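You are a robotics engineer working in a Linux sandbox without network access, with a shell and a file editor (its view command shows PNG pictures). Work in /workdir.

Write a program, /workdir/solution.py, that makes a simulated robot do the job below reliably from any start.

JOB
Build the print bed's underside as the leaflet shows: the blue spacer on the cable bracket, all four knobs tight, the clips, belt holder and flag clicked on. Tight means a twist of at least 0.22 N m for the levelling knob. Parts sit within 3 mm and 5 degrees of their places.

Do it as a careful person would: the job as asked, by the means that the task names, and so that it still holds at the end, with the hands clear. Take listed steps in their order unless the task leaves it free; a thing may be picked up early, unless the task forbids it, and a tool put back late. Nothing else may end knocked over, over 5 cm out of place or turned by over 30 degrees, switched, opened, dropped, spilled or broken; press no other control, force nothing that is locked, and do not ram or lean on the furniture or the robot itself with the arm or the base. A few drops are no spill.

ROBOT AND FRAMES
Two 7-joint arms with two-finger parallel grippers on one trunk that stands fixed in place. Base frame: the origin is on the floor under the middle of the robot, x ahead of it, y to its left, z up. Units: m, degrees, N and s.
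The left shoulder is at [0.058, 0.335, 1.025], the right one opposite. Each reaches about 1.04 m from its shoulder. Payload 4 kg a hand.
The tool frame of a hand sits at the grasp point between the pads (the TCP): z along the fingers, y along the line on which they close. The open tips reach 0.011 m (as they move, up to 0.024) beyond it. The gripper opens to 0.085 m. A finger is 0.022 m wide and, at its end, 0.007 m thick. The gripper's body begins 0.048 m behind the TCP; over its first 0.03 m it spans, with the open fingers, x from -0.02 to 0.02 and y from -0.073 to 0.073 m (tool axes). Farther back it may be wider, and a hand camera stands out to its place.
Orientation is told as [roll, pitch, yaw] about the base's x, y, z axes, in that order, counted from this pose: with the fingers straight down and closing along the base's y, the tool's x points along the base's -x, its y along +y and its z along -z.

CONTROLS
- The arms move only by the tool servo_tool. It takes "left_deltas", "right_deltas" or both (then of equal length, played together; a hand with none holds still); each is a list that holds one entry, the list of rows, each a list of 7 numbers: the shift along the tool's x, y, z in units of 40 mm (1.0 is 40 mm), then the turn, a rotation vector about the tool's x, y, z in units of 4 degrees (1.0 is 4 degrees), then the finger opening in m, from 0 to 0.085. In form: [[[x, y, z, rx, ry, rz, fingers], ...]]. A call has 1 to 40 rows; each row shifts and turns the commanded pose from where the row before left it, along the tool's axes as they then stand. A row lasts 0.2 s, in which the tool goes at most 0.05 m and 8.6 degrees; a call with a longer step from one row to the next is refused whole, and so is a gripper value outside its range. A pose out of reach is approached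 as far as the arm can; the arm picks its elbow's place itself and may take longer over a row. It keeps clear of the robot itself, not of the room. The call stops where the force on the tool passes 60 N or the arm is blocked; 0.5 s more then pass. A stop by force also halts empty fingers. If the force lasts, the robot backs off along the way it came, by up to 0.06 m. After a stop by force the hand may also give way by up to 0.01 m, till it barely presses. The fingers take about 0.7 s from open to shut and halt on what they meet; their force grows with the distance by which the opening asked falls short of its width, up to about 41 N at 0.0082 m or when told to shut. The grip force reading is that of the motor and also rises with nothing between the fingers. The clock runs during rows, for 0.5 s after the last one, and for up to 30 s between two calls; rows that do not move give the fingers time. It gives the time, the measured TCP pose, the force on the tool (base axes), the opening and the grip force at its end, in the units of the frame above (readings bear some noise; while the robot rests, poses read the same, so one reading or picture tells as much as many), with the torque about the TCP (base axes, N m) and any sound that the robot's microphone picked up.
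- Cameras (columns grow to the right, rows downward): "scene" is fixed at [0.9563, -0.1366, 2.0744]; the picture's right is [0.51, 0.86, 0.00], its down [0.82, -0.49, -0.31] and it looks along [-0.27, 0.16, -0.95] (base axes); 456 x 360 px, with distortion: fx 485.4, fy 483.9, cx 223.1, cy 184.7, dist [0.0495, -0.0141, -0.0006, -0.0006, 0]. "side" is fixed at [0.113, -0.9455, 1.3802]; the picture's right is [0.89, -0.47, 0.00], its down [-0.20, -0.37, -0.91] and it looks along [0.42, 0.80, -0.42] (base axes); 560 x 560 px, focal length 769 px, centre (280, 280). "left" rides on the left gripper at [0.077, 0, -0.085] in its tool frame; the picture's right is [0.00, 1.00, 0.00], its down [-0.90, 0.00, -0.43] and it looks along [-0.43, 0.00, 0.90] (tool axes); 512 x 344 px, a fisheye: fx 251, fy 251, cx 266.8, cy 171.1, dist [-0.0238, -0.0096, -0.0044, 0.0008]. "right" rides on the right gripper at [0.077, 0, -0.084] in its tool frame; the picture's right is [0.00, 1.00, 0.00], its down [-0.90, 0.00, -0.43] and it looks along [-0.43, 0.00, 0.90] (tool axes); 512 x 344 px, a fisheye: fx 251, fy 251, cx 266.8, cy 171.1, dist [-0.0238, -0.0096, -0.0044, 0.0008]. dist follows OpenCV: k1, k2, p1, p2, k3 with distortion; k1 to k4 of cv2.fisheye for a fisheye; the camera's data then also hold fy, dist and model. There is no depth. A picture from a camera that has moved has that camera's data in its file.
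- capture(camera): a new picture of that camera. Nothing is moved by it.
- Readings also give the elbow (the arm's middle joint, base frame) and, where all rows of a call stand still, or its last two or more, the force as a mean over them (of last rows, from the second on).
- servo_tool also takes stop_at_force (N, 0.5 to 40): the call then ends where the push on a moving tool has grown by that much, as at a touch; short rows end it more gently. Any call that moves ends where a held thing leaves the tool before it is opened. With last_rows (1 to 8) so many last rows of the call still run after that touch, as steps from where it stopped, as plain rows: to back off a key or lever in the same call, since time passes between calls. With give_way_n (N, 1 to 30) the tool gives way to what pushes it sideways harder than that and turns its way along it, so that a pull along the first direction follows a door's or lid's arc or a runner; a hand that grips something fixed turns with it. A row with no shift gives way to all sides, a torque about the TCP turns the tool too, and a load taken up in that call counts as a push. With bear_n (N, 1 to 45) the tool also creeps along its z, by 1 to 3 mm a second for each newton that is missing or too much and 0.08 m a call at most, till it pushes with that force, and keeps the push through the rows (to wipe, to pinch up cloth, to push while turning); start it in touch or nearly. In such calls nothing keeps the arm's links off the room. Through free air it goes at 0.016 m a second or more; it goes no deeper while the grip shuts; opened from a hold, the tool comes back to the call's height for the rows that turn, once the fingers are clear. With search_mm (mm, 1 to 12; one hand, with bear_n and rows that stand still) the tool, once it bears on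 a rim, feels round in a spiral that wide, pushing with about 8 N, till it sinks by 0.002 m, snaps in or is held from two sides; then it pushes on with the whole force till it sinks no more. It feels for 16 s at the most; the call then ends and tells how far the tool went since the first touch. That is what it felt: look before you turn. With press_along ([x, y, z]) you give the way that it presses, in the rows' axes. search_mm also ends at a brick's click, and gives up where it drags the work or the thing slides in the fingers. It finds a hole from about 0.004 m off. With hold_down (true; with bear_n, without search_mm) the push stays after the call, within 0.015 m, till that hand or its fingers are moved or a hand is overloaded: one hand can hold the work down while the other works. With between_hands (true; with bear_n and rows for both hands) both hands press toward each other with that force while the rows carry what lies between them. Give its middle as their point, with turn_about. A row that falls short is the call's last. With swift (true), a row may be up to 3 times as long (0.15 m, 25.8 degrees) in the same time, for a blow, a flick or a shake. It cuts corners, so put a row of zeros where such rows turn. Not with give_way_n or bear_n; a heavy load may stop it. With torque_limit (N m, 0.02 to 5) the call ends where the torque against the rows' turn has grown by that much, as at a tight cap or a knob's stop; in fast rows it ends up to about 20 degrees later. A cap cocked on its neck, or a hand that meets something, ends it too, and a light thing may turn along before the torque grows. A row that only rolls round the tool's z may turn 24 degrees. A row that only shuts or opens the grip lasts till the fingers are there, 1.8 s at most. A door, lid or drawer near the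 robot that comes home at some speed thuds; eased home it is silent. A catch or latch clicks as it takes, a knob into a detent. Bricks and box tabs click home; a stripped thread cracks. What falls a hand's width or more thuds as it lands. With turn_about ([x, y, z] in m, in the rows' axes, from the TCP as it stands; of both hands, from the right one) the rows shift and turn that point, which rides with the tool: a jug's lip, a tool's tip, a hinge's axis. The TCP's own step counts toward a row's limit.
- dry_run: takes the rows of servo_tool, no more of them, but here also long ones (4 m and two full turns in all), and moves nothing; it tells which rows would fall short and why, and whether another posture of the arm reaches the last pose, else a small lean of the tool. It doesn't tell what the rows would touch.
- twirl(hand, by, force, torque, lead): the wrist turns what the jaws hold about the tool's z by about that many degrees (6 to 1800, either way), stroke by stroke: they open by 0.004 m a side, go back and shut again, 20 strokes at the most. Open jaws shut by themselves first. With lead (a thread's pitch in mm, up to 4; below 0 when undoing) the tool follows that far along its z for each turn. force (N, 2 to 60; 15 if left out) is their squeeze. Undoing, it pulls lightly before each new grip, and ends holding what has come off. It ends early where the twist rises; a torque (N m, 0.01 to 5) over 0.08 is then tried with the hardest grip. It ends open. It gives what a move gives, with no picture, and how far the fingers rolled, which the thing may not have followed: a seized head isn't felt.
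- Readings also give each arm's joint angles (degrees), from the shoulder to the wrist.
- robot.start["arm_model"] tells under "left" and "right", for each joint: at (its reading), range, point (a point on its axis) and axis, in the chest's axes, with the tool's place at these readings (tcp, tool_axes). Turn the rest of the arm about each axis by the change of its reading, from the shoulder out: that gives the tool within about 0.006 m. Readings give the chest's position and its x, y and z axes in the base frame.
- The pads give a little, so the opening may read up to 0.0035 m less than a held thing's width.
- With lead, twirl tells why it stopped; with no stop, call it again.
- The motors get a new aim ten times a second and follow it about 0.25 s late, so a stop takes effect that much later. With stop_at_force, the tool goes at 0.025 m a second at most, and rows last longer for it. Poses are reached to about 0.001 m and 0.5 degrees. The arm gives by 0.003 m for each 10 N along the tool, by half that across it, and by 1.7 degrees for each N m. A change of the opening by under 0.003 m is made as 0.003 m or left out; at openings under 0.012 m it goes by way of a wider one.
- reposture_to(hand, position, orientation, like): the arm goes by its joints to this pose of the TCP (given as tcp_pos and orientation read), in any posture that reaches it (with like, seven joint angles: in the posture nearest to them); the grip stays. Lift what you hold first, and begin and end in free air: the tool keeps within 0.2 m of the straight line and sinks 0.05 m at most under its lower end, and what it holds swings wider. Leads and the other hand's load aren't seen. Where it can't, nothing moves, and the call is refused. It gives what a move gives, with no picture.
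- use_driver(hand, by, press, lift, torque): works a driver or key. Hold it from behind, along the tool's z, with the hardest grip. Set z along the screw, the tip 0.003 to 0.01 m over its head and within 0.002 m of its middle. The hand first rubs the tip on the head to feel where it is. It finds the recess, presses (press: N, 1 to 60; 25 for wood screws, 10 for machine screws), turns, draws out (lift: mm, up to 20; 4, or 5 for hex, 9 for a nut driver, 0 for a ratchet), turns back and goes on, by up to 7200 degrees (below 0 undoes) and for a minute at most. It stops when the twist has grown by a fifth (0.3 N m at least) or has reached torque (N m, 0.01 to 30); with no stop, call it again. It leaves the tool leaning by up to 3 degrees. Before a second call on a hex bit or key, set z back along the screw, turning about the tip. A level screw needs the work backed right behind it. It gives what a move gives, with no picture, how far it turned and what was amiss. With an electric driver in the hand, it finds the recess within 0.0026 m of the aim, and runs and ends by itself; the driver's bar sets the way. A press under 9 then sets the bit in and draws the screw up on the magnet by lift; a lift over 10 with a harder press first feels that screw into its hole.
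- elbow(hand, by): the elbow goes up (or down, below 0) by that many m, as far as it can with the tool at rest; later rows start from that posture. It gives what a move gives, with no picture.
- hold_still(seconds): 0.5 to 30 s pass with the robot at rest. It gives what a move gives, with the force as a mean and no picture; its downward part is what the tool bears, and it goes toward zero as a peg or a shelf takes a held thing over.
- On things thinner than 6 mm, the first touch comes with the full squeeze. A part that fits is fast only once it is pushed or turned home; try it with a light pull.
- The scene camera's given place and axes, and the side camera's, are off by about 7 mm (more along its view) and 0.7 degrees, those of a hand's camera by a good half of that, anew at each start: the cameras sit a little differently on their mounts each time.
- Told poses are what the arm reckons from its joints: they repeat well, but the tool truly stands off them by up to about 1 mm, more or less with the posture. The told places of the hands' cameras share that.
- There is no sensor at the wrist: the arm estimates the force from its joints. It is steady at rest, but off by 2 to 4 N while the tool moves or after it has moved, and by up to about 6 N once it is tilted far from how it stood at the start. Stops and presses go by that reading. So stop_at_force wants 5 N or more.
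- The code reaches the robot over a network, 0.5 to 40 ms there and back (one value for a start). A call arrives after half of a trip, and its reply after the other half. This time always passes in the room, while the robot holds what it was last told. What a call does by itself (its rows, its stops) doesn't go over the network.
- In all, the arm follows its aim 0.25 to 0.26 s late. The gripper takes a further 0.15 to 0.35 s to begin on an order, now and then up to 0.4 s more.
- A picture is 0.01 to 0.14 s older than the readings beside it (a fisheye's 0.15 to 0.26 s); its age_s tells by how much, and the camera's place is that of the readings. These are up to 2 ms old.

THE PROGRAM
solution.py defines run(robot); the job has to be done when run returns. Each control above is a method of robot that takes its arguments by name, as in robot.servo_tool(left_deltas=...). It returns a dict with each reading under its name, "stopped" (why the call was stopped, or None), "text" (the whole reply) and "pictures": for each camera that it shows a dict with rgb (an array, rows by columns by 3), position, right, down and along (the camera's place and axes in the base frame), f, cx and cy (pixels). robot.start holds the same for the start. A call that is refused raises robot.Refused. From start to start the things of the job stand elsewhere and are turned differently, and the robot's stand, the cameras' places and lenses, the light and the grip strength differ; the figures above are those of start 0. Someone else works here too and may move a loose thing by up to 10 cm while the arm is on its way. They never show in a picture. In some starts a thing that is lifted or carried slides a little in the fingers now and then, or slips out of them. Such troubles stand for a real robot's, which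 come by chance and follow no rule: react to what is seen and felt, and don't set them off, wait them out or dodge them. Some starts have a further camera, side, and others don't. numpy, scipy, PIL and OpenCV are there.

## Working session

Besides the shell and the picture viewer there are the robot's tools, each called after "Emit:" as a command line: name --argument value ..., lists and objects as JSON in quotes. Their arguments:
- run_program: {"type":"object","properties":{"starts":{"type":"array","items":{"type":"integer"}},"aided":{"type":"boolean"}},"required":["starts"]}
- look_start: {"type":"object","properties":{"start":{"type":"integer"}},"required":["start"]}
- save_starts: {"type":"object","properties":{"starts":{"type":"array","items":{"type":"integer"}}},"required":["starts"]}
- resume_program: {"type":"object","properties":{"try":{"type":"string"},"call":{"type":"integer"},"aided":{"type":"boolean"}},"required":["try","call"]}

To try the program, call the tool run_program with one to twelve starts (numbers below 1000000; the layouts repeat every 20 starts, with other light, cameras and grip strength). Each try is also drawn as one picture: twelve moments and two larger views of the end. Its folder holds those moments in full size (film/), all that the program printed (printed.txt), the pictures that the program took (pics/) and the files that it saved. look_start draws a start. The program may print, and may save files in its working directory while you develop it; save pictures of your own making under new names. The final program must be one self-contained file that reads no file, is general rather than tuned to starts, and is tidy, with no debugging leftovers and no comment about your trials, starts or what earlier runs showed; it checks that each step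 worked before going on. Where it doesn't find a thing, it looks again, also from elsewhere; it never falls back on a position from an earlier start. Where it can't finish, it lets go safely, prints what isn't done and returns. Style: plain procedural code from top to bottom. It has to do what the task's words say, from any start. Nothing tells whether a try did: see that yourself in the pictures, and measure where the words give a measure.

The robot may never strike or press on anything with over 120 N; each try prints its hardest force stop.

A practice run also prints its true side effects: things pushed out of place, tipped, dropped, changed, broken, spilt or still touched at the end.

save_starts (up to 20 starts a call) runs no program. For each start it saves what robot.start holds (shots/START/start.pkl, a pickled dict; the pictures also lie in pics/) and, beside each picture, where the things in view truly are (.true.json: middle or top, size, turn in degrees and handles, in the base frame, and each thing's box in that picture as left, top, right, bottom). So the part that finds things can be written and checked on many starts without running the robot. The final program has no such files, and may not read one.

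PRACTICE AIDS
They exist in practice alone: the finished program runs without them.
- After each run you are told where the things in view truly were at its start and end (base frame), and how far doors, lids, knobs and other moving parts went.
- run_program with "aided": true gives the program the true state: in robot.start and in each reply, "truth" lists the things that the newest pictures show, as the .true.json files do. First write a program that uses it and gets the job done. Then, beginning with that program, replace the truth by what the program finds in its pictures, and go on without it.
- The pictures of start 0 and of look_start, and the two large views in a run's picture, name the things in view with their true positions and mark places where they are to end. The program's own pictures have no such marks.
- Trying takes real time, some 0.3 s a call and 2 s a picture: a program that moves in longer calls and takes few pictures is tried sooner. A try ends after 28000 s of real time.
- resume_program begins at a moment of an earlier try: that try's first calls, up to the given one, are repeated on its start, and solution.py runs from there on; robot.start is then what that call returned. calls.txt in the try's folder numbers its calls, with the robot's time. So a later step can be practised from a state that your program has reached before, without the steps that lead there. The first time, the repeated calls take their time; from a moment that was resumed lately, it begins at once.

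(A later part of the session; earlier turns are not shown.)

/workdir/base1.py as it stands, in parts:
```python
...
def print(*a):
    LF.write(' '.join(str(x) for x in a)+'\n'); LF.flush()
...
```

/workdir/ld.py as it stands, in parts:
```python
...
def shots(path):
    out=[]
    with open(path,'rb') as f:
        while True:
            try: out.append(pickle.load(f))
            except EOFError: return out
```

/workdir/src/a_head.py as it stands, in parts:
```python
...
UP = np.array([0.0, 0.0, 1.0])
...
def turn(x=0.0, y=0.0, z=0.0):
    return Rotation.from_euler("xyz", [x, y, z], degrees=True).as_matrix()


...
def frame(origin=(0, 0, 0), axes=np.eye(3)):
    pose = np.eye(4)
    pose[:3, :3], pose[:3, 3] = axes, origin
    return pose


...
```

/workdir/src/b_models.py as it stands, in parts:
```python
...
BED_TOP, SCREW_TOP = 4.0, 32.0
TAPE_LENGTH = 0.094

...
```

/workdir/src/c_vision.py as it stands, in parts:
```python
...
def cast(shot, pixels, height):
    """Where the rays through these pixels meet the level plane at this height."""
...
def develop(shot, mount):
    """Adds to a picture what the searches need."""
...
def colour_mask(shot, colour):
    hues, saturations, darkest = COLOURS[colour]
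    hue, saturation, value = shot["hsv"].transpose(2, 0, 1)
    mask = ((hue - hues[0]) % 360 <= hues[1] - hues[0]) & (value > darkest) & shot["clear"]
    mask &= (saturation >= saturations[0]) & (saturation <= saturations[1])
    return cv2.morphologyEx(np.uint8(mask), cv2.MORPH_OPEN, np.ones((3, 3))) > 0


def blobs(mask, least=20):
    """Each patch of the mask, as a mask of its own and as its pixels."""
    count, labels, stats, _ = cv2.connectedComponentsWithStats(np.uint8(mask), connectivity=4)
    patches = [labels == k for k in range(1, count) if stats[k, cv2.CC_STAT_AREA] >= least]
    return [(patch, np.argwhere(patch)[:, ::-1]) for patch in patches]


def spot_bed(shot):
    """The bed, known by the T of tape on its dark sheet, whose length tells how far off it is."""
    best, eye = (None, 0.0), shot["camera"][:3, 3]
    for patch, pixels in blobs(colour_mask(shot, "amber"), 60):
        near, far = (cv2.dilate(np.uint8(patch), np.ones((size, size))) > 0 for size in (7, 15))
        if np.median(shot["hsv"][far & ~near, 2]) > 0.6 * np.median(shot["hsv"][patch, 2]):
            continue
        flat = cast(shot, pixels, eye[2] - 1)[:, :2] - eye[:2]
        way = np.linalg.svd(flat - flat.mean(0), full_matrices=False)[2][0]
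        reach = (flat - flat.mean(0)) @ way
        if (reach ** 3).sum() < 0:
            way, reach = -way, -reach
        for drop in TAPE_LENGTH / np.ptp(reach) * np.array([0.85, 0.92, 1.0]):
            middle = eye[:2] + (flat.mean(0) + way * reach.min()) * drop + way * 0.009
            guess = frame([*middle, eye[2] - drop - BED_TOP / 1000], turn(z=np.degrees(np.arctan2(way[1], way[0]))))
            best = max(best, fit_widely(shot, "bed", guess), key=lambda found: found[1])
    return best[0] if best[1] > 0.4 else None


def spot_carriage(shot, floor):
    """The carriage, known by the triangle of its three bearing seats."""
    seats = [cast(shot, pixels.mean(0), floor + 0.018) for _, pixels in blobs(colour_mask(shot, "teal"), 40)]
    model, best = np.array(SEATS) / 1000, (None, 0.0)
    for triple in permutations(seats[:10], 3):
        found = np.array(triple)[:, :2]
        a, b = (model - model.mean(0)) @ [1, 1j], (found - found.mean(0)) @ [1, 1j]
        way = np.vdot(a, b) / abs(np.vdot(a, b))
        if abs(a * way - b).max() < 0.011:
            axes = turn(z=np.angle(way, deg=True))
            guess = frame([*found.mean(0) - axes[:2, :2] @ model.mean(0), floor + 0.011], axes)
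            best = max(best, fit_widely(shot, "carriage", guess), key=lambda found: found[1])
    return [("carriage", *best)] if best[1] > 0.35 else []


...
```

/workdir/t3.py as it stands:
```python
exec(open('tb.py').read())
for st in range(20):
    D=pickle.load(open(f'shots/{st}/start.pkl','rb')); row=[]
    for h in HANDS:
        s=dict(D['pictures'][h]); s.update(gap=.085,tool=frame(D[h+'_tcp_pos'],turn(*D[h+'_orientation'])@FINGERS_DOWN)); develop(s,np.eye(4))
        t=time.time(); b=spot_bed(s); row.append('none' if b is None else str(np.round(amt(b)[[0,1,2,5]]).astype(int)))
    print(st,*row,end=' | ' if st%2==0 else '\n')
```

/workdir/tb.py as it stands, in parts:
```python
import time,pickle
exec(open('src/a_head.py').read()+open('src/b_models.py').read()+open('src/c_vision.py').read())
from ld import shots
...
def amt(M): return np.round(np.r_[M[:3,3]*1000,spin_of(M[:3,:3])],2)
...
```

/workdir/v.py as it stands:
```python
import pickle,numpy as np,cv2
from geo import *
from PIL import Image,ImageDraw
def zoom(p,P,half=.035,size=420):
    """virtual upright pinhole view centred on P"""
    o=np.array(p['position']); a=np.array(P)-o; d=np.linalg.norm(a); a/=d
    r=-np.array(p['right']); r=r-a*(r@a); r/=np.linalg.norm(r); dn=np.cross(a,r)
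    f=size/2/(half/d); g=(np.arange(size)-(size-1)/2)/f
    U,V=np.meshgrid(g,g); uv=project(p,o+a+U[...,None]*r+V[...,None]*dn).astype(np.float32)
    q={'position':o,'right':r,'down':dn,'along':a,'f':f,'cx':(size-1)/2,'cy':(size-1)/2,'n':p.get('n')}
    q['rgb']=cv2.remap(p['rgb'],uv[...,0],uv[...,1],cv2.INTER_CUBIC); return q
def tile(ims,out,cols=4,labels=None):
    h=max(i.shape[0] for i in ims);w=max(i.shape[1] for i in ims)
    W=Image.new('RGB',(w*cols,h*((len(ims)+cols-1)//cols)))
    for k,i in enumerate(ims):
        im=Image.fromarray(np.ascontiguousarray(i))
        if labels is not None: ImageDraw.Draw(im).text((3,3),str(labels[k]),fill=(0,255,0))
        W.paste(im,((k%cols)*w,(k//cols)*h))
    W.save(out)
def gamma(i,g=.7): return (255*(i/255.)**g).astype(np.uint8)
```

```bash
cd /workdir && cat > t4.py <<'EOF'
exec(open('tb.py').read())
S=[develop(s,np.eye(4)) for s in shots(f'runs/006_start14/shots.pkl')]
f0=fit_widely
def fit_widely(shot,kind,guess):
    r=f0(shot,kind,guess); print(amt(guess),amt(r[0]),round(r[1],2)); return r
for i in (0,1): spot_bed(S[i]); print([(len(p),p.min(0),p.max(0)) for _,p in blobs(colour_mask(S[i],'amber'),60)])
EOF
python t4.py
```

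```text
[371.98 437.45 812.58   0.     0.   178.04] [391.66 454.64 789.16   0.09   0.15 179.62] 0.26
[371.67 452.76 790.3    0.     0.   178.04] [390.86 452.66 791.54   0.05   0.13 179.71] 0.27
[371.31 470.26 764.84   0.     0.   178.04] [362.57 485.49 743.74  -0.11  -0.   178.73] 0.2
[666.24  98.68 776.56   0.     0.    -0.69] [700.06  80.08 739.33   0.15   0.17  -0.17] 0.63
[688.68  86.13 751.32   0.     0.    -0.69] [700.92  79.72 738.33   0.09   0.1   -0.18] 0.64
[714.32  71.78 722.47   0.     0.    -0.69] [700.8   79.79 738.49   0.1    0.09  -0.18] 0.63
[ 463.68  440.81 1009.26   -0.     -0.   -148.17] [ 478.34  420.78 1021.17   -0.04   -0.   -150.41] 0.11
[ 470.8   456.81 1003.18   -0.     -0.   -148.17] [ 491.41  434.2  1012.71   -0.01    0.08 -151.28] 0.09
[ 478.95  475.11  996.23   -0.     -0.   -148.17] [ 461.09  457.34 1010.32   -0.15   -0.13 -147.17] 0.14
[(332, array([417,   3]), array([439,  55])), (74, array([ 69, 119]), array([ 80, 129])), (243, array([131, 154]), array([143, 187])), (1471, array([458, 164]), array([509, 237])), (145, array([435, 214]), array([448, 230]))]
[753.12 138.77 676.93   0.     0.     1.2 ] [729.1  112.42 704.68   0.04  -0.27  -0.18] 0.48
[782.92 170.62 643.53   0.     0.     1.2 ] [794.9  153.72 658.6    0.05   0.06   2.19] 0.39
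[816.97 207.01 605.34   0.     0.     1.2 ] [827.46 181.2  630.27   0.04  -0.05   1.47] 0.41
[(117, array([393, 129]), array([409, 140])), (136, array([452, 141]), array([462, 165]))]
```

```bash
cd /workdir && python - <<'EOF'
s=open('src/c_vision.py').read()
a=s.index('def spot_bed'); b=s.index('def spot_carriage')
s=s[:a]+'''def spot_bed(shot):
    """The bed, known by the tape on its dark sheet, whose size in the picture tells how far off it is."""
    best, eye, value = (None, 0.0), shot["camera"][:3, 3], shot["hsv"][..., 2]
    for tape, tape_pixels in blobs(colour_mask(shot, "amber"), 40):
        near, far = (cv2.dilate(np.uint8(tape), np.ones((size, size))) > 0 for size in (7, 15))
        dark = (value < 0.55 * np.median(value[tape])) & shot["clear"]
        if dark[far & ~near].mean() < 0.5:
            continue
        dark = cv2.morphologyEx(np.uint8(dark | near), cv2.MORPH_OPEN, np.ones((7, 7)))
        for sheet, pixels in blobs(dark, 1000):
            if sheet[tape].any():
                flat = cast(shot, pixels, eye[2] - 1)[:, :2] - eye[:2]
                middle, sides, angle = cv2.minAreaRect(np.float32(flat))
                x, y = cast(shot, tape_pixels, eye[2] - 1)[:, :2].mean(0) - eye[:2] - middle
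                angle += 90 * round((np.degrees(np.arctan2(y, x)) - angle) / 90)
                for drop in SHEET_SIDE / np.array([np.mean(sides), min(sides) * 0.95]):
                    guess = frame(eye + np.r_[middle, -1] * drop - UP * BED_TOP / 1000, turn(z=angle))
                    best = max(best, fit_widely(shot, "bed", guess), key=lambda found: found[1])
    return best[0] if best[1] > 0.5 else None


'''+s[b:]
open('src/c_vision.py','w').write(s)
s=open('src/b_models.py').read().replace('TAPE_LENGTH = 0.094','SHEET_SIDE = 0.1752'); open('src/b_models.py','w').write(s)
EOF
python t1.py | grep -v "^     "; python t3.py
```

```text
14 0 True 14 1 True    0.68   0.65   0.64   0.77   0.79   0.74   [-2.32 -3.22 -9.63 -0.05 -0.16 -0.25] [ 3.79 -1.01  2.27 -0.04  0.27  0.06] [690.72  75.79 748.33   0.     0.    -0.04] 1.4
3 0 True 3 1 True    0.66   0.65   0.64   0.77   0.8   0.73   [ 0.02  1.65 -7.97 -0.07 -0.05  0.06] [ 3.93  1.51  2.63 -0.31  0.05  0.24] [689.97  74.85 748.15   0.     0.     0.04] 1.3
8 0 True 8 1 True    0.76   0.73   0.71   0.79   0.77   0.74   [ 2.47  2.42  0.64 -0.24 -0.31  0.36] [-3.28  0.83 -0.05 -0.49 -0.11  0.23] [689.25  74.71 750.85   0.     0.     0.05] 1.3
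19 0 True 19 1 True    0.76   0.73   0.71   0.74   0.79   0.7   [-0.31 -0.3  -0.14 -0.05 -0.08  0.19] [ 0.62  0.76 -0.18 -0.27  0.1  -0.26] [690.48  75.33 748.24   0.     0.    -0.04] 1.4
0 [689  74 745   0] none | 1 none [693  74 742   0]
2 [688  84 756   0] none | 3 [694  74 738   0] [706  94 722   0]
4 [694  67 750  -1] [689  75 740   0] | 5 [691  75 744   0] none
6 [692  74 742   0] none | 7 [696  74 741   0] [693  79 746   0]
8 [688  74 748   0] [685  79 748   0] | 9 [690  72 752   0] [689  77 746   0]
10 [692  78 742   0] [691  79 743   0] | 11 [691  67 747  -1] none
12 none [690  85 745   0] | 13 [688  72 745   0] [695  75 743   0]
14 [702  77 735   0] none | 15 [689  76 750   0] none
16 [693  73 738   0] [686  86 742   1] | 17 [693  77 748   0] [691  77 753   0]
18 [690  71 757   0] [690  79 751   0] | 19 [691  76 747   0] none
```

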